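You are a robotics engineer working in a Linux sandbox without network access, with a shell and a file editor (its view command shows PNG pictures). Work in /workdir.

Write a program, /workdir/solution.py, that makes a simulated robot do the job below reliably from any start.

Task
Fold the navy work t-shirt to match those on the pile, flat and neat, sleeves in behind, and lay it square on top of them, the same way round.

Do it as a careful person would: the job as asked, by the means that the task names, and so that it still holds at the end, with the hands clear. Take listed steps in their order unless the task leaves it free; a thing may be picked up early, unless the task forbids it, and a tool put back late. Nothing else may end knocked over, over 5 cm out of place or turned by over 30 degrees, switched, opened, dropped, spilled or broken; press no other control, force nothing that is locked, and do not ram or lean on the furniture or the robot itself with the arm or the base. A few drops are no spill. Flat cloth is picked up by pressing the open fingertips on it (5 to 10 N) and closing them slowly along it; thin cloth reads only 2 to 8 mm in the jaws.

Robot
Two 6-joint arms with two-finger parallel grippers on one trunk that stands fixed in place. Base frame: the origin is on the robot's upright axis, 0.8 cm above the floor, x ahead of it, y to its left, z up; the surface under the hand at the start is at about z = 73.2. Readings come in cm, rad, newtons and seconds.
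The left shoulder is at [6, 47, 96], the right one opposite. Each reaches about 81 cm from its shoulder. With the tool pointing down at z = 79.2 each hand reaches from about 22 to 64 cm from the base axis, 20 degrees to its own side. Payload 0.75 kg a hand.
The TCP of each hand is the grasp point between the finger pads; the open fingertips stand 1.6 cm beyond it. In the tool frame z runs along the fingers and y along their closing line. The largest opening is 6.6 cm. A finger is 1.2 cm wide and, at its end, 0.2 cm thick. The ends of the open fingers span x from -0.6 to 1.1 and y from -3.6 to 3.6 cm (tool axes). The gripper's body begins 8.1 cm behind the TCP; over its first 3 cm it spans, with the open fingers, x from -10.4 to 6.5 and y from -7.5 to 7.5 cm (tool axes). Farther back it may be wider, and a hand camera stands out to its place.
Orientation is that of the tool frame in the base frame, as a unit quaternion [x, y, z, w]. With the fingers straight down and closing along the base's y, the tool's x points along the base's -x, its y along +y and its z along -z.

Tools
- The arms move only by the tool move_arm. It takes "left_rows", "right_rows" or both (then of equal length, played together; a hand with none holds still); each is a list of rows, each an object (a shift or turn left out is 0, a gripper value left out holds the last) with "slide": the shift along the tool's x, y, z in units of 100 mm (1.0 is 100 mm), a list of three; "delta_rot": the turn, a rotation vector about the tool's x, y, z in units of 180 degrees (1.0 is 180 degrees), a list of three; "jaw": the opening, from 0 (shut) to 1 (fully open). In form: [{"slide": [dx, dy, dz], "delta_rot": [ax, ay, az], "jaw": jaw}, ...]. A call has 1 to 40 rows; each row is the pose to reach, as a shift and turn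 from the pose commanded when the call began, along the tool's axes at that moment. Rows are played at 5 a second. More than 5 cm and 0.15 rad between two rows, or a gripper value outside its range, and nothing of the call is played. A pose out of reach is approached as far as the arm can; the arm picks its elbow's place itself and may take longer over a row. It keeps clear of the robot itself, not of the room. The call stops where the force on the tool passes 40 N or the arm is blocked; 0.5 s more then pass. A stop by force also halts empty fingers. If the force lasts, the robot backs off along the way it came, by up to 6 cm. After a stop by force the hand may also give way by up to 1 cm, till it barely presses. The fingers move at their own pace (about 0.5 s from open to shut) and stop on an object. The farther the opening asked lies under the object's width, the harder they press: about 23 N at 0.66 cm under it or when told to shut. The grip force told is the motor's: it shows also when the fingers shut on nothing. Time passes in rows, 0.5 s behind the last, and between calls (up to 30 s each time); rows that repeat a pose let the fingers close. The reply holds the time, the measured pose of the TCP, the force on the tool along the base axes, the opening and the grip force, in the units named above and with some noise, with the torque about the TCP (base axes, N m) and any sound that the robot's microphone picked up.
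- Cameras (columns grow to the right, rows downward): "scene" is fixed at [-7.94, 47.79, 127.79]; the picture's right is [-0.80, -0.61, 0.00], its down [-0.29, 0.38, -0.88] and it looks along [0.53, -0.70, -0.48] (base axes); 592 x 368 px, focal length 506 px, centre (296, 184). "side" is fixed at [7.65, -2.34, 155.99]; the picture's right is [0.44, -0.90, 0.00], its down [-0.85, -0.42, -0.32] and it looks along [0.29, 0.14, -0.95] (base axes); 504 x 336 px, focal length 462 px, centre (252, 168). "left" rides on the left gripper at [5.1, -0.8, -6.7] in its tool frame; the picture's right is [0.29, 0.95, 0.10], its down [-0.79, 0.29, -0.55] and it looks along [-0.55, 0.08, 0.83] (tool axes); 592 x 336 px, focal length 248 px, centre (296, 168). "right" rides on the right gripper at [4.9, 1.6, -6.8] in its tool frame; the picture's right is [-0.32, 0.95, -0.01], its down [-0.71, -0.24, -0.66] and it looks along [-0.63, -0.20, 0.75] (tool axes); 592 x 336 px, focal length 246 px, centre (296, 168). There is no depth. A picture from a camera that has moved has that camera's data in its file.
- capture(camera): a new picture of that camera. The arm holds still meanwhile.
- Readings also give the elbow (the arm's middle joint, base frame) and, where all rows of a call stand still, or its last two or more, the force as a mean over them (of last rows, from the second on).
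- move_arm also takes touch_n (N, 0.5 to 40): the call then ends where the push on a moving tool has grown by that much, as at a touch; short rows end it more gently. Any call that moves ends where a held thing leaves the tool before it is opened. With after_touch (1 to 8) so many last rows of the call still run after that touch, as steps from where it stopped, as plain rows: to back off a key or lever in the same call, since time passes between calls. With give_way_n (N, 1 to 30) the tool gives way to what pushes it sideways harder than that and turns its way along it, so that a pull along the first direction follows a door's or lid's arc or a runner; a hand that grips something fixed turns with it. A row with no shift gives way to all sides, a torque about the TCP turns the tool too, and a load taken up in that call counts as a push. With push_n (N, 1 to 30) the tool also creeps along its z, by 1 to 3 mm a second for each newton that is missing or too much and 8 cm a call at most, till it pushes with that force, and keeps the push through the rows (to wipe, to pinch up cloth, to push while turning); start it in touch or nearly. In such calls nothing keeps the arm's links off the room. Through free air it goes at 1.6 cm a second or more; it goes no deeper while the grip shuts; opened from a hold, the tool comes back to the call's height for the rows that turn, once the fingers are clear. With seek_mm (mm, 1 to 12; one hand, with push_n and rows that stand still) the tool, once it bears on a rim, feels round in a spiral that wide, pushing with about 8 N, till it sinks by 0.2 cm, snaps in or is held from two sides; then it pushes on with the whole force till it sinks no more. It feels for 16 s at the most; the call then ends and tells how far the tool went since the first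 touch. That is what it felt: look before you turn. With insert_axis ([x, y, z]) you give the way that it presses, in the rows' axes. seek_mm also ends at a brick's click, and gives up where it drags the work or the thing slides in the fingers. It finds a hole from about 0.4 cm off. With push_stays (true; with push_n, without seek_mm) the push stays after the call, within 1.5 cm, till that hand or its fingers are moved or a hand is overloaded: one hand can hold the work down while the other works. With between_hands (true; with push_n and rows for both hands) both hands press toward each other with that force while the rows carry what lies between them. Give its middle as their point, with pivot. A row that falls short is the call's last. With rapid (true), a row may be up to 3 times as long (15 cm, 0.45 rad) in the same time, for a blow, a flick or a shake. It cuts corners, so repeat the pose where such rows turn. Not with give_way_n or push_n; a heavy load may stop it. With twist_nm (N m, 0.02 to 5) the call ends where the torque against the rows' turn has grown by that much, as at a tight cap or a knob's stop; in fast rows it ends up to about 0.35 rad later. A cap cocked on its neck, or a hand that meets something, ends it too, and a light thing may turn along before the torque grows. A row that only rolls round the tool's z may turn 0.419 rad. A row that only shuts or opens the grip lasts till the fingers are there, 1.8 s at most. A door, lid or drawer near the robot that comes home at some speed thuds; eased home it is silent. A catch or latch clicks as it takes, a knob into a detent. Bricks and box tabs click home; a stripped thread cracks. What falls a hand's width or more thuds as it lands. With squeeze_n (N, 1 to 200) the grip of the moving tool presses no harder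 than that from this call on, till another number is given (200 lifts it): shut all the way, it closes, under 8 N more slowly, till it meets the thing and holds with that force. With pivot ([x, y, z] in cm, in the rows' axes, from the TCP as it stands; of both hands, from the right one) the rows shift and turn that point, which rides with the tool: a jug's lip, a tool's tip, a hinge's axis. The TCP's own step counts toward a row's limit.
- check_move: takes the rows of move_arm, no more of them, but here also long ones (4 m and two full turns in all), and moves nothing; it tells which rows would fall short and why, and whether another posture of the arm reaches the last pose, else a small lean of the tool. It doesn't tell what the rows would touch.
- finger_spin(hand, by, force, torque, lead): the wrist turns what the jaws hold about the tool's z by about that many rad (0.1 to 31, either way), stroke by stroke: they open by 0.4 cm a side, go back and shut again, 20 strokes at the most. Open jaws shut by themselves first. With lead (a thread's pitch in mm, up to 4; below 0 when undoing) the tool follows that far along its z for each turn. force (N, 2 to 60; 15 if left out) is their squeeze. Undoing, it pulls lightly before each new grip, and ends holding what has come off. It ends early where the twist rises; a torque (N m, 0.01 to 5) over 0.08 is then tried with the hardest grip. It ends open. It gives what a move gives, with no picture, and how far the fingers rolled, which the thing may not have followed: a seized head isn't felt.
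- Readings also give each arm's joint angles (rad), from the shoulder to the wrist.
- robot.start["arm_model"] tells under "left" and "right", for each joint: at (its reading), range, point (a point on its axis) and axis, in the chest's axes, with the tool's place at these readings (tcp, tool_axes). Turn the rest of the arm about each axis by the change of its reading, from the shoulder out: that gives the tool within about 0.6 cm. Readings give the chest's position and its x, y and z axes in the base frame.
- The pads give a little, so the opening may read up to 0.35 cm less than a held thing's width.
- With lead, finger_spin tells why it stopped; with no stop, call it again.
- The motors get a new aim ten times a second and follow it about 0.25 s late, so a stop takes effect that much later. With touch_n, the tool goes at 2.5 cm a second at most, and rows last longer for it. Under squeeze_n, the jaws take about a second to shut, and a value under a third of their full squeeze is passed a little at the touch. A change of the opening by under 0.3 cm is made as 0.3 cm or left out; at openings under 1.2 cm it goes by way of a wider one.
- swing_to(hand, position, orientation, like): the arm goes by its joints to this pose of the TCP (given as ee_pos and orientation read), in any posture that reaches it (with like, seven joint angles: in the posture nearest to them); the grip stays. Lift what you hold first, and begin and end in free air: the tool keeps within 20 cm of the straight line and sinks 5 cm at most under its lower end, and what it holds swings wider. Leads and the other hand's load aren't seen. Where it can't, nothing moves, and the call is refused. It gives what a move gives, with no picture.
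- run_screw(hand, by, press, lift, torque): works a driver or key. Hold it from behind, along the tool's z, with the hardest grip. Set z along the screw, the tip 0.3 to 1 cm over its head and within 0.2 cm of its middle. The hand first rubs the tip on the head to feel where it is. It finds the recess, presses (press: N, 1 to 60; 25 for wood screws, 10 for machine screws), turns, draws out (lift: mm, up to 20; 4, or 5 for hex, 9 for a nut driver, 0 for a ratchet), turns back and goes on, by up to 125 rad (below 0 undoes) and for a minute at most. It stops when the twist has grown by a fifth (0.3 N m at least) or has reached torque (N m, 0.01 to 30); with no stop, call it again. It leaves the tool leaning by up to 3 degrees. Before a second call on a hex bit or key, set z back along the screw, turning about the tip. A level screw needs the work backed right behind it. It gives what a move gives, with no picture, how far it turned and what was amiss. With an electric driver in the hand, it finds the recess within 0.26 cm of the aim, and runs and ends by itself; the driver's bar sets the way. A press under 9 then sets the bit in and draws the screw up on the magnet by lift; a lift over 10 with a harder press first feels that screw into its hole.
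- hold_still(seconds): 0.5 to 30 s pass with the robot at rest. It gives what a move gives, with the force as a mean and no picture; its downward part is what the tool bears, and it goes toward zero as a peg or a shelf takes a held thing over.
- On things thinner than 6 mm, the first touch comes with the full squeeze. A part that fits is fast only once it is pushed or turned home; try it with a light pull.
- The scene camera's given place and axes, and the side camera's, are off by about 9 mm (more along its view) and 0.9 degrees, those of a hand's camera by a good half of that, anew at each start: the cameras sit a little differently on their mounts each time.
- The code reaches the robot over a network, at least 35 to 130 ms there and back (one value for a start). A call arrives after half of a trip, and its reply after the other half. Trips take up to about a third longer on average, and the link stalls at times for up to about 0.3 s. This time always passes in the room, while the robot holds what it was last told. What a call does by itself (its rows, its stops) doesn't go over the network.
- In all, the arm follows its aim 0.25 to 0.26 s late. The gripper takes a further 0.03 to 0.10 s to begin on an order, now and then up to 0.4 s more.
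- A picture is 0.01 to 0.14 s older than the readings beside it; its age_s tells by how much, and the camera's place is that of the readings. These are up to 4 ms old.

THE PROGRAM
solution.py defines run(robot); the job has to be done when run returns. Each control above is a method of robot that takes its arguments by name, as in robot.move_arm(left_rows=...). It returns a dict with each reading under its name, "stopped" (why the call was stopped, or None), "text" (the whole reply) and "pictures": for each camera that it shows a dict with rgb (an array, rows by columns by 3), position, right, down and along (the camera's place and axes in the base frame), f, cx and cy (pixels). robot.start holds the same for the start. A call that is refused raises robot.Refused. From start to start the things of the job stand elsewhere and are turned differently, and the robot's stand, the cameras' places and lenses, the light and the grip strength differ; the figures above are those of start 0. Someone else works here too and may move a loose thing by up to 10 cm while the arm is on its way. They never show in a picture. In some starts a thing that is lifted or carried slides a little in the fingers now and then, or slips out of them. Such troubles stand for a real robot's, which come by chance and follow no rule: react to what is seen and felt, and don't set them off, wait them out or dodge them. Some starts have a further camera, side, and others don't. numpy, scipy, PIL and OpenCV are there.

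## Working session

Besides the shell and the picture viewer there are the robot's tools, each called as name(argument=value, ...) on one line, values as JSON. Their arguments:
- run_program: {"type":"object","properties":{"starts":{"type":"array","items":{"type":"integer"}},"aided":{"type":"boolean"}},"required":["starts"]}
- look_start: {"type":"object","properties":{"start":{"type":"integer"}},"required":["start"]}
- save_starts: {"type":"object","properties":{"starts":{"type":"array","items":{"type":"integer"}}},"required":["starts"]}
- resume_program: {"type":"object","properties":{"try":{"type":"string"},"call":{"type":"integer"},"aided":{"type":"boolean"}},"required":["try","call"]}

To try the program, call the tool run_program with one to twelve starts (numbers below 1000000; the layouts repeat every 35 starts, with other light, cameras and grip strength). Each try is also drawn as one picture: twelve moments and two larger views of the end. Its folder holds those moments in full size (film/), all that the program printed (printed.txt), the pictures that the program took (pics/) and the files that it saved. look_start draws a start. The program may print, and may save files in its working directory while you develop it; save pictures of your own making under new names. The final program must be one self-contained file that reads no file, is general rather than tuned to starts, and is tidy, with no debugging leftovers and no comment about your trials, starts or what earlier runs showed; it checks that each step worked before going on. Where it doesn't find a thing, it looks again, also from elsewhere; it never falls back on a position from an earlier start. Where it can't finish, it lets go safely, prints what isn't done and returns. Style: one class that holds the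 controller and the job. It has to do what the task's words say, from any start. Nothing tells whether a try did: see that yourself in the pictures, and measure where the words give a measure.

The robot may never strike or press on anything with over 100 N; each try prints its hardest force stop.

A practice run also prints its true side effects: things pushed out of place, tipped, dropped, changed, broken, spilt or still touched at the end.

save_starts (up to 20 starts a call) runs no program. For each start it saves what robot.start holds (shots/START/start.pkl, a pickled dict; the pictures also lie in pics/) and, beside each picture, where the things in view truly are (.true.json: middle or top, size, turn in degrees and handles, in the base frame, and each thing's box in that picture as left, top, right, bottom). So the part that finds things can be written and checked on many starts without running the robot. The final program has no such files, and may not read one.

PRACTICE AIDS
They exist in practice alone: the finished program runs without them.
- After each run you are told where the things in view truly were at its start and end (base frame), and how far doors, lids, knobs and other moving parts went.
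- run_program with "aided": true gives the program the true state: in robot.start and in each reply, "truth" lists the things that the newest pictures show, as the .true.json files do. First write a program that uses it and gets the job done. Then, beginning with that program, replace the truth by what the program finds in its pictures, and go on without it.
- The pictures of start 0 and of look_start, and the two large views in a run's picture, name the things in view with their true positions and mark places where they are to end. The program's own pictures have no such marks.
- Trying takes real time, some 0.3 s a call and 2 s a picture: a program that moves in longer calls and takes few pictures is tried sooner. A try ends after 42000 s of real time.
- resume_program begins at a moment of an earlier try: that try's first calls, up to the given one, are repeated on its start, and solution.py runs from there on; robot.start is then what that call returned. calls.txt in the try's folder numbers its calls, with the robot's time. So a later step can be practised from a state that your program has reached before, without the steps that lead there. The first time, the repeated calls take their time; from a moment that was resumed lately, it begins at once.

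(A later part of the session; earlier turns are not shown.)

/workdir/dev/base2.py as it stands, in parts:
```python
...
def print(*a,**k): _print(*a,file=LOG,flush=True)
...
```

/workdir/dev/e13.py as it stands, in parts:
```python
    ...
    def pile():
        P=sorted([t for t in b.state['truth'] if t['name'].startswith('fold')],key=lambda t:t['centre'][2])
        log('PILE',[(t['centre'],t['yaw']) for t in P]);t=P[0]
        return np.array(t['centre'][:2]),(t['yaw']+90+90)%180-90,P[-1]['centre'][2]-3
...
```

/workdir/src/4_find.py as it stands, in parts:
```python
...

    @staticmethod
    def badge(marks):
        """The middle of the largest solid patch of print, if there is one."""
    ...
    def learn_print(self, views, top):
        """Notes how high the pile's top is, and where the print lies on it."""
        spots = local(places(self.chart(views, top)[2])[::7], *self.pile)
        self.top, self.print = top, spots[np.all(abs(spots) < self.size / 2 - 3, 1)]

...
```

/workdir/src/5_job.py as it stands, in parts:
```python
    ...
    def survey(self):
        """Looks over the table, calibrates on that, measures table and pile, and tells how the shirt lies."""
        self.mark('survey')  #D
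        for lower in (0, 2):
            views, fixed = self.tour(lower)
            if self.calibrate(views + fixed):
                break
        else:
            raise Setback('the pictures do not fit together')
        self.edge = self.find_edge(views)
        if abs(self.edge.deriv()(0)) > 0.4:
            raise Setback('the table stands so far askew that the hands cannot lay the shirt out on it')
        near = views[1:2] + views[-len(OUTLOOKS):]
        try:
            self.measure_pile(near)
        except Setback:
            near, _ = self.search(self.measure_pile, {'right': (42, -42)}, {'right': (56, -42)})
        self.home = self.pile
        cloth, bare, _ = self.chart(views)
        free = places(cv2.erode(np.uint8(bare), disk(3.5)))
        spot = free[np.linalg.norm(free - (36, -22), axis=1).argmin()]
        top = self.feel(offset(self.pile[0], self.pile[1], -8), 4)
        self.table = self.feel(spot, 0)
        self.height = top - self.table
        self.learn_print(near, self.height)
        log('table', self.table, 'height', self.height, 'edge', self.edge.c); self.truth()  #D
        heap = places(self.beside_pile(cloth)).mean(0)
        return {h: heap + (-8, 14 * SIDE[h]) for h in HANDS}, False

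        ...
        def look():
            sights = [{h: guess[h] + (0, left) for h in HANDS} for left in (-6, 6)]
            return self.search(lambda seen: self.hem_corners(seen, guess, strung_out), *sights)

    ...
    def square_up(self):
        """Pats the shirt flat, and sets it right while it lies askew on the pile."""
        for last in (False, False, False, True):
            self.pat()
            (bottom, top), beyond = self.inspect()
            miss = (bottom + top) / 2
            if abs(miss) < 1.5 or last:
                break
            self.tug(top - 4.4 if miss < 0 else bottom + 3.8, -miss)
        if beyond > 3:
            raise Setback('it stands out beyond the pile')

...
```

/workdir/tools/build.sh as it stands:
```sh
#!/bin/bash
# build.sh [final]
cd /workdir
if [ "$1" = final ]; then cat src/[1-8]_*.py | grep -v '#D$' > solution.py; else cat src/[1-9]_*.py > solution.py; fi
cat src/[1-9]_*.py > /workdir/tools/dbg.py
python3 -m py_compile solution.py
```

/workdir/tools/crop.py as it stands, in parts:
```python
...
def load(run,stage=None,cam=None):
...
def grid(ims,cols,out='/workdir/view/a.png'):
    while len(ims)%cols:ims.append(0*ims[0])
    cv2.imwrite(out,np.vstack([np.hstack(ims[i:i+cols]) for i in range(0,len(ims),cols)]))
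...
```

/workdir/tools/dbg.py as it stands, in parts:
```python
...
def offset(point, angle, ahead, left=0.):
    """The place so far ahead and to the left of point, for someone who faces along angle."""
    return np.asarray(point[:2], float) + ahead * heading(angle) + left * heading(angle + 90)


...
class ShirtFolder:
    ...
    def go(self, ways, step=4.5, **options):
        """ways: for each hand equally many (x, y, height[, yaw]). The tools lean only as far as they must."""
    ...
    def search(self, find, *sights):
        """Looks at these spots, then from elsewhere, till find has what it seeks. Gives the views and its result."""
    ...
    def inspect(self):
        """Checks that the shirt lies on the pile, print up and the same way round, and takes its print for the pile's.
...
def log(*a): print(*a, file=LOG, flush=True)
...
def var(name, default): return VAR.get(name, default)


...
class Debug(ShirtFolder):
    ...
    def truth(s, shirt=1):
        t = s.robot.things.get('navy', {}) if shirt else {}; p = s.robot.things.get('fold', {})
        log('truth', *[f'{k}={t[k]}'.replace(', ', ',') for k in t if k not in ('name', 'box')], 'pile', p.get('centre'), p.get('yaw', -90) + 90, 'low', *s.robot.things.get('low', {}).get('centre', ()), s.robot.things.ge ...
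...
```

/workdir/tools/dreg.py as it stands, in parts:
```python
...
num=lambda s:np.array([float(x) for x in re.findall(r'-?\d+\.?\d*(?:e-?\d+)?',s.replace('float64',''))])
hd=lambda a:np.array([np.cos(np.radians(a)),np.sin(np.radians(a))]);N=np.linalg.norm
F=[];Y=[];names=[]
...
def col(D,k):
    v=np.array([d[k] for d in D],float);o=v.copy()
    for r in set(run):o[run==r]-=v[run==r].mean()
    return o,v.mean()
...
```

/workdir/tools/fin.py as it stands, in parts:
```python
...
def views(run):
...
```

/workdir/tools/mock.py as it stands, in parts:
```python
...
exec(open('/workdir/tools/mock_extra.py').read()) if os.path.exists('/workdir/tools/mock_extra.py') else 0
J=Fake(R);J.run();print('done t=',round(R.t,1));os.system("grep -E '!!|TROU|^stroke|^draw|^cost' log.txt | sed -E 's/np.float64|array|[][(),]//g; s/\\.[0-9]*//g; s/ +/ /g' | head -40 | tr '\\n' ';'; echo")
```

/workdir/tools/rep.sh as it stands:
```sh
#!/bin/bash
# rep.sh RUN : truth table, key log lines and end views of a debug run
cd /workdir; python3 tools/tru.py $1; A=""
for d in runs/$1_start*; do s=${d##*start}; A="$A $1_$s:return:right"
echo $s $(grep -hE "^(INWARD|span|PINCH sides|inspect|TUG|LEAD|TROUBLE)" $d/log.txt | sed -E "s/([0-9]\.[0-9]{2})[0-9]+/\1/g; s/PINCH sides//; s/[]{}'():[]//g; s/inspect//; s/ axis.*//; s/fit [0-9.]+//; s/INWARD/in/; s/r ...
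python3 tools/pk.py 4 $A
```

```bash
cd /workdir/tools && cat > dreg6.py <<'EOF'
from dreg import *
import pickle
for (r,s),f,y in zip(names,F,Y):
    me=pickle.load(open(sorted(glob.glob(f'/workdir/runs/{r}_start{s}/v/*.pkl'))[22],'rb'))['me'];P=me['print']
    f['Pm']=P[:,1].mean();f['Pmid']=np.percentile(P[:,1],(1,99)).mean();f['Px']=P[:,0].mean();f['s0']=me['size'][0];f['homea']=me['home'][1];f['homex'],f['homey']=me['home'][0]
    t=open(f'/workdir/runs/{r}_start{s}/log.txt').read();L=t.split('\n');i=max(k for k,l in enumerate(L) if l.startswith('span'));l=[l for l in L[:i] if l.startswith('truth')][-1]
    n=num(l.split('pile')[1]);M=np.array([hd(n[3]),hd(n[3]+90)]).T;f['lowx'],f['lowy']=(n[4:6]-n[:2])@M
    pp=np.array([f['dx'],f['dy']]);y['e0x'],y['e0y']=(pp-n[:2])@M;y['e0a']=f['da']-n[3];y['mvx'],y['mvy'],y['mva']=y['e0x']-f['ex'],y['e0y']-f['ey'],y['e0a']-f['ea']
    f['e0y']=y['e0y'];f['mvy']=y['mvy']
for y in 'e0x e0y e0a mvx mvy mva cy'.split():
    v,mu=col(Y,y);c=[(abs(np.corrcoef(col(F,x)[0],v)[0,1]),x,np.polyfit(col(F,x)[0],v,1)[0]) for x in F[0] if x!=y]
    print('%-5s %.1f sd %.2f:'%(y,mu,v.std()),' '.join('%s %.2f(%.2f)'%(x,r,s) for r,x,s in sorted(c)[::-1][:6]))
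print({x:'%.2f/%.2f'%(col(F,x)[1],col(F,x)[0].std()) for x in 'Pm Pmid Px lowx lowy'.split()})
EOF
python3 dreg6.py 049 052 057 058 061 062; python3 dreg6.py 066 069 079 080
```

```text
e0x   -0.4 sd 0.41: ex 1.00(0.99) poff 0.48(-0.44) s1 0.48(0.96) ea 0.47(-0.13) s0 0.39(0.30) Tshn 0.39(0.21)
e0y   -0.3 sd 0.51: ey 1.00(1.00) s0 0.35(0.33) s1 0.33(0.83) lowx 0.31(0.31) homea 0.26(-0.02) Tn 0.23(0.12)
e0a   0.5 sd 1.43: ea 1.00(0.98) ex 0.48(-1.68) lowy 0.32(-2.29) lowx 0.29(0.83) Pm 0.28(0.86) hemR 0.27(0.14)
mvx   -0.0 sd 0.01: mvy 0.97(0.74) Pm 0.30(0.01) Pmid 0.29(0.01) Tshy 0.21(0.00) ex 0.20(-0.01) shp 0.19(0.00)
mvy   -0.0 sd 0.01: Pmid 0.27(0.01) Pm 0.27(0.01) pw 0.20(-0.00) shp 0.19(0.00) s1 0.18(-0.01) hemR 0.17(0.00)
mva   0.0 sd 0.12: mvy 0.53(-4.08) Px 0.24(-0.08) hemR 0.23(-0.01) ea 0.19(-0.02) e0y 0.17(-0.04) Tshy 0.17(0.04)
cy    -0.2 sd 0.42: e0y 0.53(0.44) ey 0.53(0.44) s0 0.43(0.33) wL 0.40(-2.61) L 0.36(0.15) hemL 0.34(-0.09)
{'Pm': '-0.37/0.46', 'Pmid': '-0.20/0.58', 'Px': '-3.12/0.34', 'lowx': '0.14/0.50', 'lowy': '-1.19/0.20'}
e0x   -0.4 sd 0.32: ex 1.00(1.00) Tshn 0.50(0.23) Tshy 0.44(-0.36) da 0.40(0.04) Px 0.35(-0.31) ea 0.33(-0.10)
e0y   -0.3 sd 0.62: ey 1.00(1.01) Pm 0.79(-0.84) Pmid 0.77(-0.74) poff 0.62(-0.81) wy 0.58(-0.42) homea 0.56(-0.03)
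e0a   -0.3 sd 1.08: ea 0.98(0.96) da 0.67(-0.23) dx 0.62(-0.38) lowx 0.59(1.21) lowy 0.49(-2.83) moved 0.43(-0.30)
mvx   -0.0 sd 0.02: tries 0.71(0.09) Tshy 0.38(0.02) homey 0.37(-0.00) s0 0.34(0.01) mvy 0.34(0.32) hemR 0.27(-0.00)
mvy   -0.0 sd 0.02: tries 0.42(-0.05) wR 0.26(-0.09) homea 0.25(-0.00) e0y 0.20(0.01) ea 0.18(0.00) Pm 0.18(-0.01)
mva   0.0 sd 0.20: mvy 0.46(-5.20) wR 0.26(1.04) ea 0.22(-0.04) lowy 0.18(0.19) h 0.15(-0.29) lowx 0.14(0.06)
cy    0.0 sd 0.74: Pm 0.80(-1.02) Pmid 0.78(-0.90) e0y 0.77(0.92) ey 0.77(0.93) homea 0.68(-0.05) poff 0.62(-0.97)
{'Pm': '0.10/0.59', 'Pmid': '0.31/0.65', 'Px': '-3.49/0.36', 'lowx': '0.24/0.52', 'lowy': '-1.19/0.19'}
```

```bash
cd /workdir/tools; cat > dreg7.py <<'EOF'
from dreg5 import *
import pickle
for (r,s),f,y in zip(names,F,Y):
    me=pickle.load(open(sorted(glob.glob(f'/workdir/runs/{r}_start{s}/v/*.pkl'))[22],'rb'))['me'];P=me['print'];f['Pm']=P[:,1].mean();f['Px']=P[:,0].mean()
    t=open(f'/workdir/runs/{r}_start{s}/log.txt').read();m=re.search(r'^INWARD(.*)',t,re.M);f['shy']+=(num(m[1])[0] if m else 0)-f['Pm'];f['wy']-=f['Pm']
    y['pyT']=y['py']+f['Pm']+f['ey'];y['mid']=(y['Ly']+y['Ry'])/2;y['poc']=y['pyT']-y['mid'];y['noc']=y['ny']-(y['tLy']+y['tRy'])/2;y['wid']=y['Ly']-y['Ry']
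def fit(y,ks):
    v=col(Y,y)[0];A=np.array([col(F,k)[0] for k in ks]).T;P=np.linalg.pinv(A);c=P@v;s=np.std(v-A@c)
    print('%-5s %.1f %.2f -> %.2f'%(y,col(Y,y)[1],v.std(),s),*['%s %.2f±%.2f'%p for p in zip(ks,c,s*N(P,axis=1)) if abs(p[1])>1.3*p[2]])
if __name__=='__main__':
  for y in 'Lx Rx shear nx Ly Ry wid poc noc cy hRz z'.split():fit(y,'ey ex ea shy wy lead da dx dy wL wR L'.split())
  print({x:'%.2f/%.2f'%(col(F,x)[1],col(F,x)[0].std()) for x in 'shy wy'.split()})
  for r in sorted(set(run))[-4:]: print(r,*['%s %.1f/%.1f'%(k,np.mean([d[k] for d,q in zip(D,run) if q==r]),np.std([d[k] for d,q in zip(D,run) if q==r])) for D,k in [(F,'shy'),(F,'wy'),(F,'lead'),(Y,'shear'),(Y,'Lx'),(Y,'Rx'),(Y,'wid'),(Y,'poc'),(Y,'noc'),(Y,'mid')]])
EOF
python3 dreg7.py 049 052 057 058 061 066 069 079 080
```

```text
Lx    -0.8 1.23 -> 0.86 ey 0.26±0.18 ea -0.17±0.09 lead 1.31±0.21 da -0.16±0.05 dx -0.16±0.09 dy -0.30±0.12 wL -6.74±1.49
Rx    -1.0 0.65 -> 0.47 ex 0.62±0.16 ea 0.11±0.05 shy 0.27±0.11 wy 0.23±0.08 lead -0.22±0.11 dx -0.11±0.05 L -0.19±0.05
shear 0.2 1.29 -> 0.87 ex -0.42±0.30 ea -0.27±0.09 shy -0.30±0.19 wy -0.23±0.14 lead 1.53±0.21 da -0.14±0.05 dy -0.29±0.12 wL -7.24±1.51 L 0.25±0.10
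nx    17.1 1.10 -> 0.89 ey 0.36±0.19 wy 0.28±0.14 lead 0.64±0.22 dx -0.23±0.09 dy -0.35±0.12 wL -4.02±1.54
Ly    13.1 0.75 -> 0.59 ey 0.64±0.12 wy -0.26±0.10 lead -0.34±0.14 dy 0.16±0.08 L 0.11±0.06
Ry    -13.7 0.81 -> 0.55 ey 0.82±0.11 ea -0.12±0.06 wL -3.09±0.96 wR -5.17±1.06 L -0.08±0.06
wid   26.8 0.88 -> 0.75 wy -0.18±0.12 lead -0.36±0.18 dy 0.18±0.10 wL 3.51±1.31 wR 5.20±1.45 L 0.19±0.08
poc   1.1 0.75 -> 0.64 ey 0.28±0.13 shy -0.49±0.14 wy -0.23±0.10 wL 2.91±1.11 L -0.12±0.07
noc   0.0 1.16 -> 0.99 ex -0.46±0.34 shy -0.39±0.22 wy 0.32±0.16 dx -0.15±0.10 dy -0.24±0.14 L -0.20±0.11
cy    -0.1 0.59 -> 0.33 ey 0.62±0.07 ex -0.21±0.11 ea -0.06±0.03 shy 0.20±0.08 lead -0.24±0.08 dy 0.12±0.05 wL -1.65±0.58 wR -1.90±0.64 L 0.05±0.04
hRz   -34.7 1.36 -> 1.15 ea 0.20±0.12 dy 0.21±0.16 wL -3.63±2.01 L 0.42±0.13
z     4.7 0.38 -> 0.33 wR -2.14±0.64
{'shy': '-13.41/0.55', 'wy': '-11.81/0.76'}
066 shy -13.6/0.5 wy -12.0/0.7 lead 0.4/1.0 shear 0.3/1.6 Lx -0.9/1.1 Rx -1.2/0.9 wid 26.6/0.9 poc 1.7/0.9 noc 0.8/0.8 mid -0.2/0.7
069 shy -13.4/0.5 wy -11.8/0.8 lead 0.2/0.5 shear 0.6/1.1 Lx -0.9/1.0 Rx -1.6/0.4 wid 27.1/0.7 poc 1.0/0.6 noc -0.2/0.9 mid -0.3/0.8
079 shy -13.7/0.5 wy -11.8/0.4 lead 0.6/1.3 shear 1.0/1.2 Lx -0.1/0.7 Rx -1.1/0.6 wid 26.4/0.9 poc 1.3/0.7 noc 0.6/0.6 mid -0.1/0.4
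080 shy -13.6/0.7 wy -11.6/0.5 lead -0.2/0.6 shear 0.3/0.9 Lx -1.0/1.0 Rx -1.3/0.6 wid 26.4/1.0 poc 1.4/1.0 noc 0.4/1.3 mid -0.5/0.8
```

```bash
cd /workdir && cat > /tmp/t.py <<'EOF'
import sys
sys.path.insert(0,'/workdir/tools')
from finsh import *
import pk
ims=[];o=[]
for d in sorted(glob.glob('/workdir/runs/077_start*')):
    r=os.path.basename(d);J,V=views(r);P=J.print;o.append('%s %.1f/%.1f'%(r[-3:],P[:,1].mean(),P[:,0].mean()))
    im=np.full((200,200,3),255,np.uint8);cv2.line(im,(100,0),(100,200),(0,0,255))
    for x,y in P:cv2.circle(im,(int(100-10*y),int(70-10*x)),2,(0,0,0),-1)
    cv2.putText(im,r[-3:],(2,12),0,0.45,(0,0,255),1);ims.append(im)
print(*o);grid(ims,6)
EOF
python3 /tmp/t.py
```

```text
484 0.4/-3.8 485 0.2/-3.8 486 0.3/-3.5 487 0.4/-3.7 488 -0.1/-3.7 489 0.1/-3.4 490 0.5/-3.3 491 -0.1/-3.6 492 0.6/-3.5 493 0.5/-4.0 494 0.3/-3.7 495 0.0/-3.5
```

View /workdir/view/a.png

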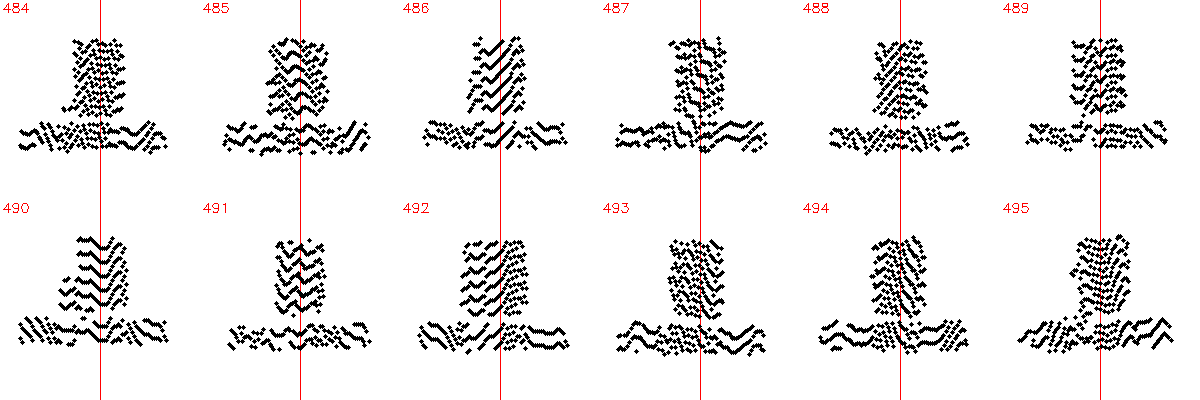

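```bash
cd /workdir/tools && cat > /tmp/t.py <<'EOF'
import sys;sys.path.insert(0,'/workdir/tools')
from dreg7 import *
print(*['%s %.1f %.1f %.1f;'%(n[1],f['Pm'],f['ey'],y['cy']) for n,f,y in sorted(zip(names,F,Y),key=lambda a:a[1]['Pm'])])
EOF
python3 /tmp/t.py 066 069 079 080; cd ..; grep -h "^pile (" runs/080_start6{18,23,07}/log.txt runs/069_start443/log.txt | sed 's/np.float64//;s/array//'
```

```text
443 -1.3 1.0 2.0; 618 -1.1 0.6 2.0; 408 -1.0 0.8 1.4; 602 -0.9 0.4 1.0; 462 -0.8 0.5 0.9; 421 -0.5 0.3 0.4; 625 -0.4 -0.3 0.3; 597 -0.3 0.2 0.0; 440 -0.3 0.1 0.4; 491 -0.2 -0.0 0.5; 441 -0.2 -0.1 -0.1; 606 -0.1 -0.0 -1.0; 412 -0.1 -0.3 -0.0; 608 -0.1 -0.1 0.2; 419 -0.1 0.2 1.1; 415 -0.1 -0.3 0.9; 435 -0.0 -0.4 -0.4; 447 -0.0 -0.3 -0.1; 407 0.0 -0.1 0.1; 437 0.0 -0.8 -0.3; 494 0.1 0.0 0.4; 461 0.1 -1.1 0.1; 446 0.1 -0.1 -0.1; 599 0.2 -0.0 -0.5; 438 0.2 -0.0 0.6; 626 0.2 -0.5 -0.2; 464 0.3 0.1 -0.4; 485 0.3 -0.9 0.5; 492 0.3 -0.0 -0.5; 595 0.3 -0.4 -0.3; 420 0.3 -0.1 -0.1; 596 0.4 -0.9 -0.3; 416 0.4 -0.7 0.2; 445 0.4 -0.3 -0.3; 434 0.5 -0.7 -0.0; 414 0.5 -1.3 -0.9; 442 0.6 -0.3 -0.3; 436 0.6 -1.6 -1.2; 486 0.6 -1.1 -0.3; 418 0.7 -0.6 -0.4; 413 0.8 -1.1 -1.1; 417 1.3 0.1 0.2; 623 1.4 -1.8 -1.5; 607 1.4 -1.6 -1.3;
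pile (([ 45.48, -45.6 ]), (-18.29621124267578)) [36.24 27.61] [ 0.44 -1.88]
pile (([ 52.37, -52.5 ]), (20.246620178222656)) [36.39 28.1 ] [-0.6 -0.5]
pile (([ 46.18, -47.4 ]), (23.749502182006836)) [35.28 27.49] [-0.54 -0.69]
pile (([ 45.93, -45.41]), (-19.71430206298828)) [35.85 27.62] [-0.05 -1.51]
```

```bash
cd /workdir && python3 - <<'EOF'
def sub(p,a,b):
    t=open(p).read();assert t.count(a)==1,(p,a);open(p,'w').write(t.replace(a,b))
F='src/4_find.py';J='src/5_job.py'
sub(F,'''    @staticmethod
    def match(terms''','''    def centre_on_print(self):
        """Takes the middle of the print for the pile's axis, which it marks better than the uneven sides do."""
        aside = np.clip(self.print[:, 1].mean(), -2, 2)
        self.print[:, 1] -= aside
        self.home = self.pile = offset(*self.pile, 0, aside), self.pile[1]
        log('CENTRE', aside)  #D

    @staticmethod
    def match(terms''')
sub(J,'''        self.learn_print(near, self.height)
''','''        self.learn_print(near, self.height)
        self.centre_on_print()
''')
sub(J,'''        if beyond > 3:
''','''        for k, ys in enumerate(var('more', [])):  #D
            self.go({'right': [(*offset(*self.pile, ahead, y), self.height + z, self.pile[1] + 90) for y in ys for ahead in (-11, -1, 9) for z in (10, 1.2, 1.1, 10)]}, jaw=1)  #D
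            self.look({'right': self.pile[0]}); log('MORE', k); self.truth()  #D
        if beyond > 3:
''')
EOF
echo '{"all": {"more": [[0], [-5.5, 5.5]]}}' > src/var.json; tools/build.sh
```

```text
(no output)
```

run_program(starts=[595,607,618,623,625,602,598,600,601,603,604,605], aided=true)

```text
start 595: the program ran to its end; ended at 284 s after 167 calls; force stops 0; side effects: none; picture: runs/081_start595/film.png
truly, at the start (base frame, cm): navy work t-shirt middle [36.8, 7.3, 76.0], its own corners (two of the hem, then the upper outer ends) [[23.5, -7.2, 74.5], [22.0, 22.5, 74.7], [44.1, 30.5, 74.7], [38.9, -11.6, 76.7]], the middle of its top edge [50.0, 10.8, 75.1], 32% lying open
truly, at the end (base frame, cm): navy work t-shirt middle [45.5, -37.9, 79.3], its own corners (two of the hem, then the upper outer ends) [[56.5, -35.7, 78.4], [58.4, -41.2, 78.5], [53.5, -33.2, 79.7], [52.5, -42.3, 78.3]], the middle of its top edge [64.0, -37.7, 78.4], 29% lying open; folded work t-shirt middle [47.3, -37.9, 77.2], turned -92.0 degrees; folded work t-shirt middle [47.6, -39.4, 75.2], turned -91.0 degrees; punch comb middle [43.0, 67.7, 77.8], turned -84.0 degrees

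start 607: the program ran to its end; ended at 332 s after 194 calls; force stops 0; side effects: none; picture: runs/081_start607/film.png
truly, at the start (base frame, cm): navy work t-shirt middle [41.7, 0.4, 75.3], its own corners (two of the hem, then the upper outer ends) [[32.4, -17.0, 73.7], [23.7, 11.4, 74.0], [43.1, 24.6, 74.0], [48.4, -17.5, 76.0]], the middle of its top edge [53.7, 6.9, 74.4], 32% lying open; folded work t-shirt middle [46.7, -46.5, 76.5], turned -65.0 degrees
truly, at the end (base frame, cm): navy work t-shirt middle [44.3, -44.5, 78.5], its own corners (two of the hem, then the upper outer ends) [[51.4, -39.8, 78.0], [57.2, -42.0, 77.6], [50.7, -38.1, 78.7], [50.7, -48.8, 77.6]], the middle of its top edge [60.9, -37.0, 77.6], 29% lying open; folded work t-shirt middle [45.8, -43.2, 76.5], turned -64.0 degrees; folded work t-shirt middle [46.0, -44.4, 74.5], turned -66.0 degrees; punch comb middle [45.0, 63.7, 77.1], turned -86.0 degrees; punch comb middle [44.7, 68.4, 77.2], turned -86.0 degrees; punch comb middle [44.4, 73.2, 77.2], turned -86.0 degrees

start 618: the program ran to its end; ended at 318 s after 196 calls; force stops 0; side effects: none; picture: runs/081_start618/film.png
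truly, at the start (base frame, cm): navy work t-shirt middle [44.5, -7.0, 76.7], its own corners (two of the hem, then the upper outer ends) [[29.7, -19.9, 75.1], [31.4, 9.7, 75.4], [54.3, 15.2, 75.4], [44.5, -26.0, 77.4]], the middle of its top edge [58.1, -5.0, 75.8], 32% lying open; folded work t-shirt middle [46.6, -46.5, 77.9], turned -108.0 degrees; folded work t-shirt middle [46.7, -47.1, 75.8], turned -111.0 degrees
truly, at the end (base frame, cm): navy work t-shirt middle [45.2, -44.1, 79.9], its own corners (two of the hem, then the upper outer ends) [[58.0, -45.2, 79.0], [57.4, -50.9, 79.0], [55.7, -43.4, 80.4], [46.8, -51.2, 78.9]], the middle of its top edge [61.9, -49.8, 79.0], 28% lying open; folded work t-shirt middle [46.6, -45.3, 77.9], turned -106.0 degrees; folded work t-shirt middle [47.4, -46.4, 75.8], turned -109.0 degrees

start 623: the program ran to its end; ended at 289 s after 171 calls; force stops 0; side effects: none; picture: runs/081_start623/film.png
truly, at the start (base frame, cm): navy work t-shirt middle [46.7, -12.2, 74.9], its own corners (two of the hem, then the upper outer ends) [[33.5, -26.8, 73.3], [31.8, 2.8, 73.6], [53.9, 11.0, 73.6], [48.9, -31.2, 75.6]], the middle of its top edge [59.9, -8.7, 74.0], 31% lying open; folded work t-shirt middle [52.9, -52.0, 76.1], turned -70.0 degrees; folded work t-shirt middle [53.2, -53.1, 74.1], turned -73.0 degrees
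truly, at the end (base frame, cm): navy work t-shirt middle [51.9, -53.0, 78.1], its own corners (two of the hem, then the upper outer ends) [[61.9, -43.6, 77.2], [65.8, -50.9, 77.2], [54.5, -49.1, 77.8], [59.5, -54.7, 77.2]], the middle of its top edge [69.4, -48.0, 77.2], 29% lying open; folded work t-shirt middle [52.7, -52.3, 76.1], turned -71.0 degrees; folded work t-shirt middle [53.4, -53.5, 74.1], turned -71.0 degrees

start 625: the program ran to its end; ended at 283 s after 173 calls; force stops 0; side effects: none; picture: runs/081_start625/film.png
truly, at the start (base frame, cm): navy work t-shirt middle [46.3, 2.4, 75.6], its own corners (two of the hem, then the upper outer ends) [[33.7, -12.7, 74.0], [30.8, 16.9, 74.3], [52.6, 25.9, 74.3], [49.2, -16.4, 76.3]], the middle of its top edge [59.4, 6.5, 74.7], 32% lying open; folded work t-shirt middle [46.8, -39.7, 76.8], turned -102.0 degrees; folded work t-shirt middle [47.0, -40.8, 74.8], turned -105.0 degrees
truly, at the end (base frame, cm): navy work t-shirt middle [45.2, -39.2, 78.9], its own corners (two of the hem, then the upper outer ends) [[56.5, -40.0, 78.9], [56.7, -46.7, 77.9], [53.4, -39.1, 78.7], [52.5, -46.3, 77.9]], the middle of its top edge [63.5, -43.8, 78.0], 30% lying open; folded work t-shirt middle [46.0, -39.0, 76.8], turned -103.0 degrees; folded work t-shirt middle [47.0, -40.3, 74.8], turned -105.0 degrees

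start 602: the program ran to its end; ended at 285 s after 180 calls; force stops 0; side effects: none; picture: runs/081_start602/film.png
truly, at the start (base frame, cm): navy work t-shirt middle [35.0, -2.2, 75.5], its own corners (two of the hem, then the upper outer ends) [[19.8, -14.7, 74.0], [22.4, 14.9, 74.3], [45.5, 19.7, 74.3], [34.4, -21.2, 76.3]], the middle of its top edge [48.6, -0.6, 74.7], 32% lying open; folded work t-shirt middle [44.0, -50.1, 76.8], turned -86.0 degrees; folded work t-shirt middle [44.5, -50.1, 74.7], turned -89.0 degrees
truly, at the end (base frame, cm): navy work t-shirt middle [44.0, -48.6, 78.8], its own corners (two of the hem, then the upper outer ends) [[55.3, -44.0, 78.6], [56.3, -51.0, 78.8], [53.8, -46.2, 78.7], [51.4, -53.3, 77.8]], the middle of its top edge [62.4, -46.9, 77.9], 29% lying open; folded work t-shirt middle [44.2, -47.9, 76.8], turned -86.0 degrees; folded work t-shirt middle [44.5, -47.9, 74.7], turned -88.0 degrees

start 598: the program ran to its end; ended at 277 s after 169 calls; force stops 0; side effects: none; picture: runs/081_start598/film.png
truly, at the start (base frame, cm): navy work t-shirt middle [35.2, 6.3, 75.4], its own corners (two of the hem, then the upper outer ends) [[22.8, -8.9, 73.8], [19.6, 20.6, 74.1], [41.3, 29.9, 74.1], [38.4, -12.5, 76.1]], the middle of its top edge [48.3, 10.5, 74.5], 32% lying open
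truly, at the end (base frame, cm): navy work t-shirt middle [46.8, -36.6, 78.7], its own corners (two of the hem, then the upper outer ends) [[56.7, -34.3, 77.8], [60.7, -39.4, 77.7], [55.3, -32.8, 79.1], [53.6, -41.3, 77.8]], the middle of its top edge [64.8, -32.7, 77.7], 29% lying open; folded work t-shirt middle [48.1, -36.2, 76.6], turned -83.0 degrees; folded work t-shirt middle [49.3, -36.8, 74.6], turned -84.0 degrees

start 600: the program ran to its end; ended at 275 s after 165 calls; force stops 0; side effects: none; picture: runs/081_start600/film.png
truly, at the start (base frame, cm): navy work t-shirt middle [43.7, -2.8, 75.9], its own corners (two of the hem, then the upper outer ends) [[27.9, -14.5, 74.3], [32.0, 14.9, 74.6], [55.3, 18.6, 74.6], [42.2, -21.8, 76.6]], the middle of its top edge [57.4, -1.9, 75.0], 31% lying open; folded work t-shirt middle [52.5, -50.9, 77.1], turned -97.0 degrees; folded work t-shirt middle [52.8, -51.7, 75.1], turned -99.0 degrees
truly, at the end (base frame, cm): navy work t-shirt middle [50.7, -49.8, 79.2], its own corners (two of the hem, then the upper outer ends) [[62.8, -44.4, 78.6], [62.1, -53.0, 78.2], [58.9, -49.8, 79.4], [58.0, -55.1, 78.2]], the middle of its top edge [69.2, -51.5, 78.3], 29% lying open; folded work t-shirt middle [51.4, -49.7, 77.1], turned -95.0 degrees; folded work t-shirt middle [52.5, -51.4, 75.1], turned -95.0 degrees

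start 601: the program ran to its end; ended at 291 s after 187 calls; force stops 0; side effects: none; picture: runs/081_start601/film.png
truly, at the start (base frame, cm): navy work t-shirt middle [44.9, 1.3, 75.9], its own corners (two of the hem, then the upper outer ends) [[29.5, -11.0, 74.3], [32.6, 18.5, 74.6], [55.7, 23.0, 74.6], [44.0, -17.8, 76.6]], the middle of its top edge [58.5, 2.6, 75.0], 32% lying open
truly, at the end (base frame, cm): navy work t-shirt middle [48.4, -37.7, 79.1], its own corners (two of the hem, then the upper outer ends) [[60.9, -28.1, 78.2], [60.2, -36.6, 78.2], [53.7, -32.8, 79.2], [57.6, -39.1, 78.9]], the middle of its top edge [65.7, -34.1, 78.2], 29% lying open; folded work t-shirt middle [48.7, -38.4, 77.1], turned -75.0 degrees; folded work t-shirt middle [49.1, -39.5, 75.0], turned -76.0 degrees

start 603: the program ran to its end; ended at 280 s after 166 calls; force stops 0; side effects: none; picture: runs/081_start603/film.png
truly, at the start (base frame, cm): navy work t-shirt middle [42.5, -7.3, 76.5], its own corners (two of the hem, then the upper outer ends) [[26.3, -18.4, 74.9], [31.5, 10.8, 75.2], [54.9, 13.5, 75.2], [40.2, -26.3, 77.2]], the middle of its top edge [56.2, -7.0, 75.6], 32% lying open; folded work t-shirt middle [51.4, -47.4, 77.7], turned -81.0 degrees; folded work t-shirt middle [51.7, -47.9, 75.6], turned -84.0 degrees
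truly, at the end (base frame, cm): navy work t-shirt middle [50.3, -47.2, 79.8], its own corners (two of the hem, then the upper outer ends) [[62.8, -39.4, 78.9], [63.1, -48.5, 78.8], [56.7, -44.1, 79.2], [59.6, -50.6, 79.3]], the middle of its top edge [68.1, -44.5, 78.8], 28% lying open; folded work t-shirt middle [50.3, -46.4, 77.7], turned -80.0 degrees; folded work t-shirt middle [51.3, -47.2, 75.6], turned -81.0 degrees

start 604: the program ran to its end; ended at 266 s after 168 calls; force stops 0; side effects: none; picture: runs/081_start604/film.png
truly, at the start (base frame, cm): navy work t-shirt middle [41.7, 12.8, 76.2], its own corners (two of the hem, then the upper outer ends) [[34.5, -5.5, 74.7], [22.4, 21.6, 75.0], [40.2, 37.0, 75.0], [50.4, -4.1, 76.9]], the middle of its top edge [52.8, 20.8, 75.4], 32% lying open; folded work t-shirt middle [52.0, -32.7, 77.5], turned -82.0 degrees; folded work t-shirt middle [52.5, -33.0, 75.4], turned -84.0 degrees
truly, at the end (base frame, cm): navy work t-shirt middle [50.6, -35.1, 79.5], its own corners (two of the hem, then the upper outer ends) [[60.7, -32.6, 78.8], [64.5, -38.1, 78.9], [59.5, -34.1, 79.6], [56.1, -40.9, 78.5]], the middle of its top edge [68.6, -31.0, 78.6], 29% lying open; folded work t-shirt middle [52.3, -34.3, 77.5], turned -82.0 degrees; folded work t-shirt middle [53.8, -34.8, 75.4], turned -86.0 degrees

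start 605: the program ran to its end; ended at 274 s after 169 calls; force stops 0; side effects: none; picture: runs/081_start605/film.png
truly, at the start (base frame, cm): navy work t-shirt middle [38.0, 1.0, 76.0], its own corners (two of the hem, then the upper outer ends) [[20.6, -8.1, 74.4], [29.1, 20.3, 74.7], [52.7, 20.4, 74.7], [33.6, -17.5, 76.7]], the middle of its top edge [51.6, -0.2, 75.1], 31% lying open; folded work t-shirt middle [43.2, -44.3, 77.2], turned -94.0 degrees; folded work t-shirt middle [43.7, -45.5, 75.2], turned -96.0 degrees
truly, at the end (base frame, cm): navy work t-shirt middle [43.2, -44.0, 79.3], its own corners (two of the hem, then the upper outer ends) [[54.5, -44.3, 78.8], [54.2, -49.2, 78.6], [51.0, -44.8, 80.0], [49.8, -52.0, 78.3]], the middle of its top edge [61.9, -46.6, 78.2], 28% lying open; folded work t-shirt middle [43.2, -43.4, 77.2], turned -95.0 degrees; folded work t-shirt middle [43.6, -44.7, 75.2], turned -97.0 degrees
```

```bash
cd /workdir; cp -r src old/src_081; sed -i 's/(INWARD|span/(CENTRE|INWARD|span/' tools/rep.sh; tools/rep.sh 081; cat > tools/more.py <<'EOF'
import sys,re,glob,json,numpy as np
sys.argv,run=sys.argv[:1],sys.argv[1]
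def row(l):
    g=lambda k:np.array(json.loads(re.search(' '+k+r'=(\S+)',l)[1]))
    m=re.search(r'pile (\[.*\]) (\S+) low',l);p=np.array(json.loads(m[1]));a=np.radians(float(m[2]));M=np.array([[np.cos(a),-np.sin(a)],[np.sin(a),np.cos(a)]])
    c=(g('corners')[:,:2]-p[:2])@M;c=c[np.argsort(np.arctan2(c[:,1],c[:,0])%(2*np.pi))]
    return np.r_[c.ravel(),g('centre')[2]-p[2],g('top_z')-p[2]]
D=[]
for f in sorted(glob.glob(f'/workdir/runs/{run}_start*/log.txt')):
    t=open(f).read();L=t.split('=== pat')[0].split('\n')
    R=[row(l) for l in re.findall(r'^inspect.*\n(truth c.*)',t,re.M)[-1:]+re.findall(r'^MORE.*\n(truth c.*)',t,re.M)+re.findall(r'^truth c.*',t,re.M)[-1:]];D.append(R)
    print(f[-11:-8],*['%.1f'%r[-1] for r in R],end='; ')
print();print(np.round(np.mean(D,0),2))
EOF
python3 tools/more.py 081
```

```text
 595  15.2  13.8 -18.8  11.2 -18.0 -12.9  15.6 -13.4  16.7   0.8  -1.8  -0.1   4.3   9.1   2.5  11.2  -2.9
 598  16.0  13.0 -18.1  11.5 -16.4 -12.8  15.9 -13.7  17.0   1.4  -1.3  -0.2   5.1   8.8   0.8  12.1  -4.7
 600  15.4  15.6 -17.3  12.6 -15.7 -14.4  16.4 -13.9  17.9  -0.2  -0.7  -0.2   4.4  10.9   6.3  10.9  -2.4
 601  15.7  16.7 -15.7  12.5 -17.4 -11.2  15.3 -14.1  17.5  -0.2  -0.1   0.8   4.4  14.5   6.8  11.6  -1.2
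 602  16.8  14.1 -16.9  11.6 -17.3 -12.9  16.3 -15.3  18.2  -0.3  -0.2  -0.7   4.4  11.3   3.1  11.9  -3.9
 603  16.2  14.1 -15.2  11.4 -17.1 -14.0  14.9 -15.2  17.9  -1.2  -0.1  -0.8   4.9  13.5   4.7  12.2  -4.3
 604  15.2  14.2 -19.5  11.8 -15.3 -13.8  14.6 -14.1  16.6   1.0  -1.8  -0.6   5.6   8.6   0.5  11.6  -5.5
 605  19.5  11.7 -16.0  12.4 -16.4 -12.9  15.5 -14.7  18.9  -1.6   0.1  -0.6   4.4  11.3   0.1  11.5  -4.8
 607  16.7  11.7 -18.1  13.5 -18.6 -12.5  15.2 -14.7  16.3  -1.0  -1.9  -0.5   4.3   6.5   0.6  10.8  -3.9
 618  15.6  13.5 -15.8  15.2 -19.0  -9.8  13.7 -14.1  15.9  -0.1  -1.7   0.8   4.6  10.9   3.2  11.9  -2.4
 623  16.4  13.1 -15.6  13.2 -16.8 -14.8  14.4 -15.5  17.2  -1.4  -1.0  -0.4   5.0  11.5   5.2  12.8  -2.9
 625  17.5  13.7 -18.0  11.7 -17.8 -11.8  14.6 -14.8  18.1  -0.7  -0.7  -0.4   4.5  10.5   1.4  12.2  -5.1
      topL        botL        botR        topR        neck        centre      top   hemR        hemL
 med  16.1  13.8 -17.1  12.1 -17.2 -12.9  15.2 -14.4  17.4  -0.3  -0.9  -0.4   4.5  10.9   2.8  11.7  -3.9
 std   1.1   1.4   1.4   1.1   1.1   1.3   0.8   0.6   0.8   0.9   0.7   0.5   0.4   2.1   2.3   0.6   1.2
595 CENTRE 0.19 in 0.39 0.13 span 27.34 28.25 0 r 0.57, 28.1 0 l 0.38, 28.2 LEAD -0.13 beyond 1.6 ends -19.0 16.9 angle 1.4 0.93 0.92
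598 CENTRE 0.53 in 0.08 -0.89 span 26.93 27.58 0 r 0.57, 26.1 0 l 0.55, 26.7 LEAD 0.97 beyond 0.6 ends -18.0 17.5 angle 5.8 1.75 1.48
600 CENTRE 0.20 in 0.34 -0.12 span 27.41 28.05 0 r 0.56, 33.0 0 l 0.35, 32.9 LEAD -0.04 beyond 1.4 ends -17.0 17.4 angle 0.8 2.17 0.96
601 CENTRE 0.90 in 0.47 -0.07 span 26.06 26.13 0 r 0.6, 20.4 0 l 0.5, 21.9 LEAD 2 beyond 2.2 ends -15.9 16.7 angle 0.3 2.04 2.06
602 CENTRE -0.35 in -0.07 0.31 span 28.20 28.95 0 r 0.63, 18.1 0 l 0.36, 21.0 LEAD 0.13 beyond 1.5 ends -17.2 18.2 angle -0.9 2.69 0.63
603 CENTRE 0.19 in 0.35 -0.55 span 27.06 27.48 0 r 0.63, 29.4 0 l 0.33, 32.8 LEAD -0.00 beyond 1.3 ends -16.4 17.5 angle -4.4 1.69 1.08
604 CENTRE 0.38 in 0.21 0.54 span 25.99 26.39 0 r 0.58, 20.5 0 l 0.5, 29.7 LEAD 0.96 beyond 1.7 ends -18.8 16.3 angle 0.8 1. 1.62
605 CENTRE -0.47 in -0.09 0.32 span 28.38 28.92 0 r 0.47, 29.5 0 l 0.31, 30.3 LEAD -0.11 beyond 0.6 ends -16.8 18.6 angle -7.6 3.27 1.62
607 CENTRE 1.30 in 0.27 -0.5 span 27.14 27.47 0 r 0.53, 18.9 0 l 0.38, 31.3 LEAD -0.08 beyond 2.3 ends -19.2 15.7 angle 5.3 0.56 0.96 TUG 11.3 1.8 beyond 2.7 ends -17.0 17.6 angle -5.5 1.52 0.65
618 CENTRE -1.01 in 0.74 -0.16 span 28.64 29.31 0 r 0.62, 19.7 0 l 0.39, 22.2 LEAD 0.02 beyond 2.0 ends -20.0 15.1 angle 2.5 -1.09 0.34 TUG 10.7 2.4 beyond 2.3 ends -16.7 16.3 angle -6.3 1.66 0.83
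623 CENTRE 1.36 in 0.13 0.19 span 26.51 26.89 0 r 0.54, 33.5 0 l 0.54, 32.7 LEAD 0.17 beyond 1.0 ends -17.9 14.5 angle 0.7 -0.3 -0.15 TUG 10.1 1.7 beyond 0.7 ends -16.1 15.8 angle -5.3 1.28 0.59
625 CENTRE -0.41 in -0.27 0.22 span 28.64 29.05 0 r 0.68, 24.7 0 l 0.33, 29.2 LEAD -0.33 beyond 1.4 ends -18.3 18.5 angle -6.0 1.67 1.12
595 4.3 4.3 4.2 4.3; 598 5.0 5.0 5.1 5.1; 600 4.6 4.5 4.4 4.4; 601 4.2 4.3 4.4 4.4; 602 4.6 4.6 4.4 4.4; 603 5.1 5.1 4.9 4.9; 604 5.8 5.8 5.6 5.6; 605 4.5 4.6 4.5 4.4; 607 4.7 4.3 4.3 4.3; 618 4.7 4.5 4.5 4.6; 623 4.9 4.9 4.6 5.0; 625 4.5 4.5 4.5 4.5; 
[[ 16.38  13.79 -16.96  13.01 -17.43 -12.45  14.9  -14.22   2.15   4.74]
 [ 16.39  13.77 -17.    12.93 -17.44 -12.38  14.88 -14.18   2.09   4.7 ]
 [ 16.38  13.74 -17.06  12.8  -17.45 -12.38  14.97 -14.33   2.04   4.62]
 [ 16.35  13.77 -17.09  12.39 -17.15 -12.83  15.2  -14.46   2.05   4.66]]
```

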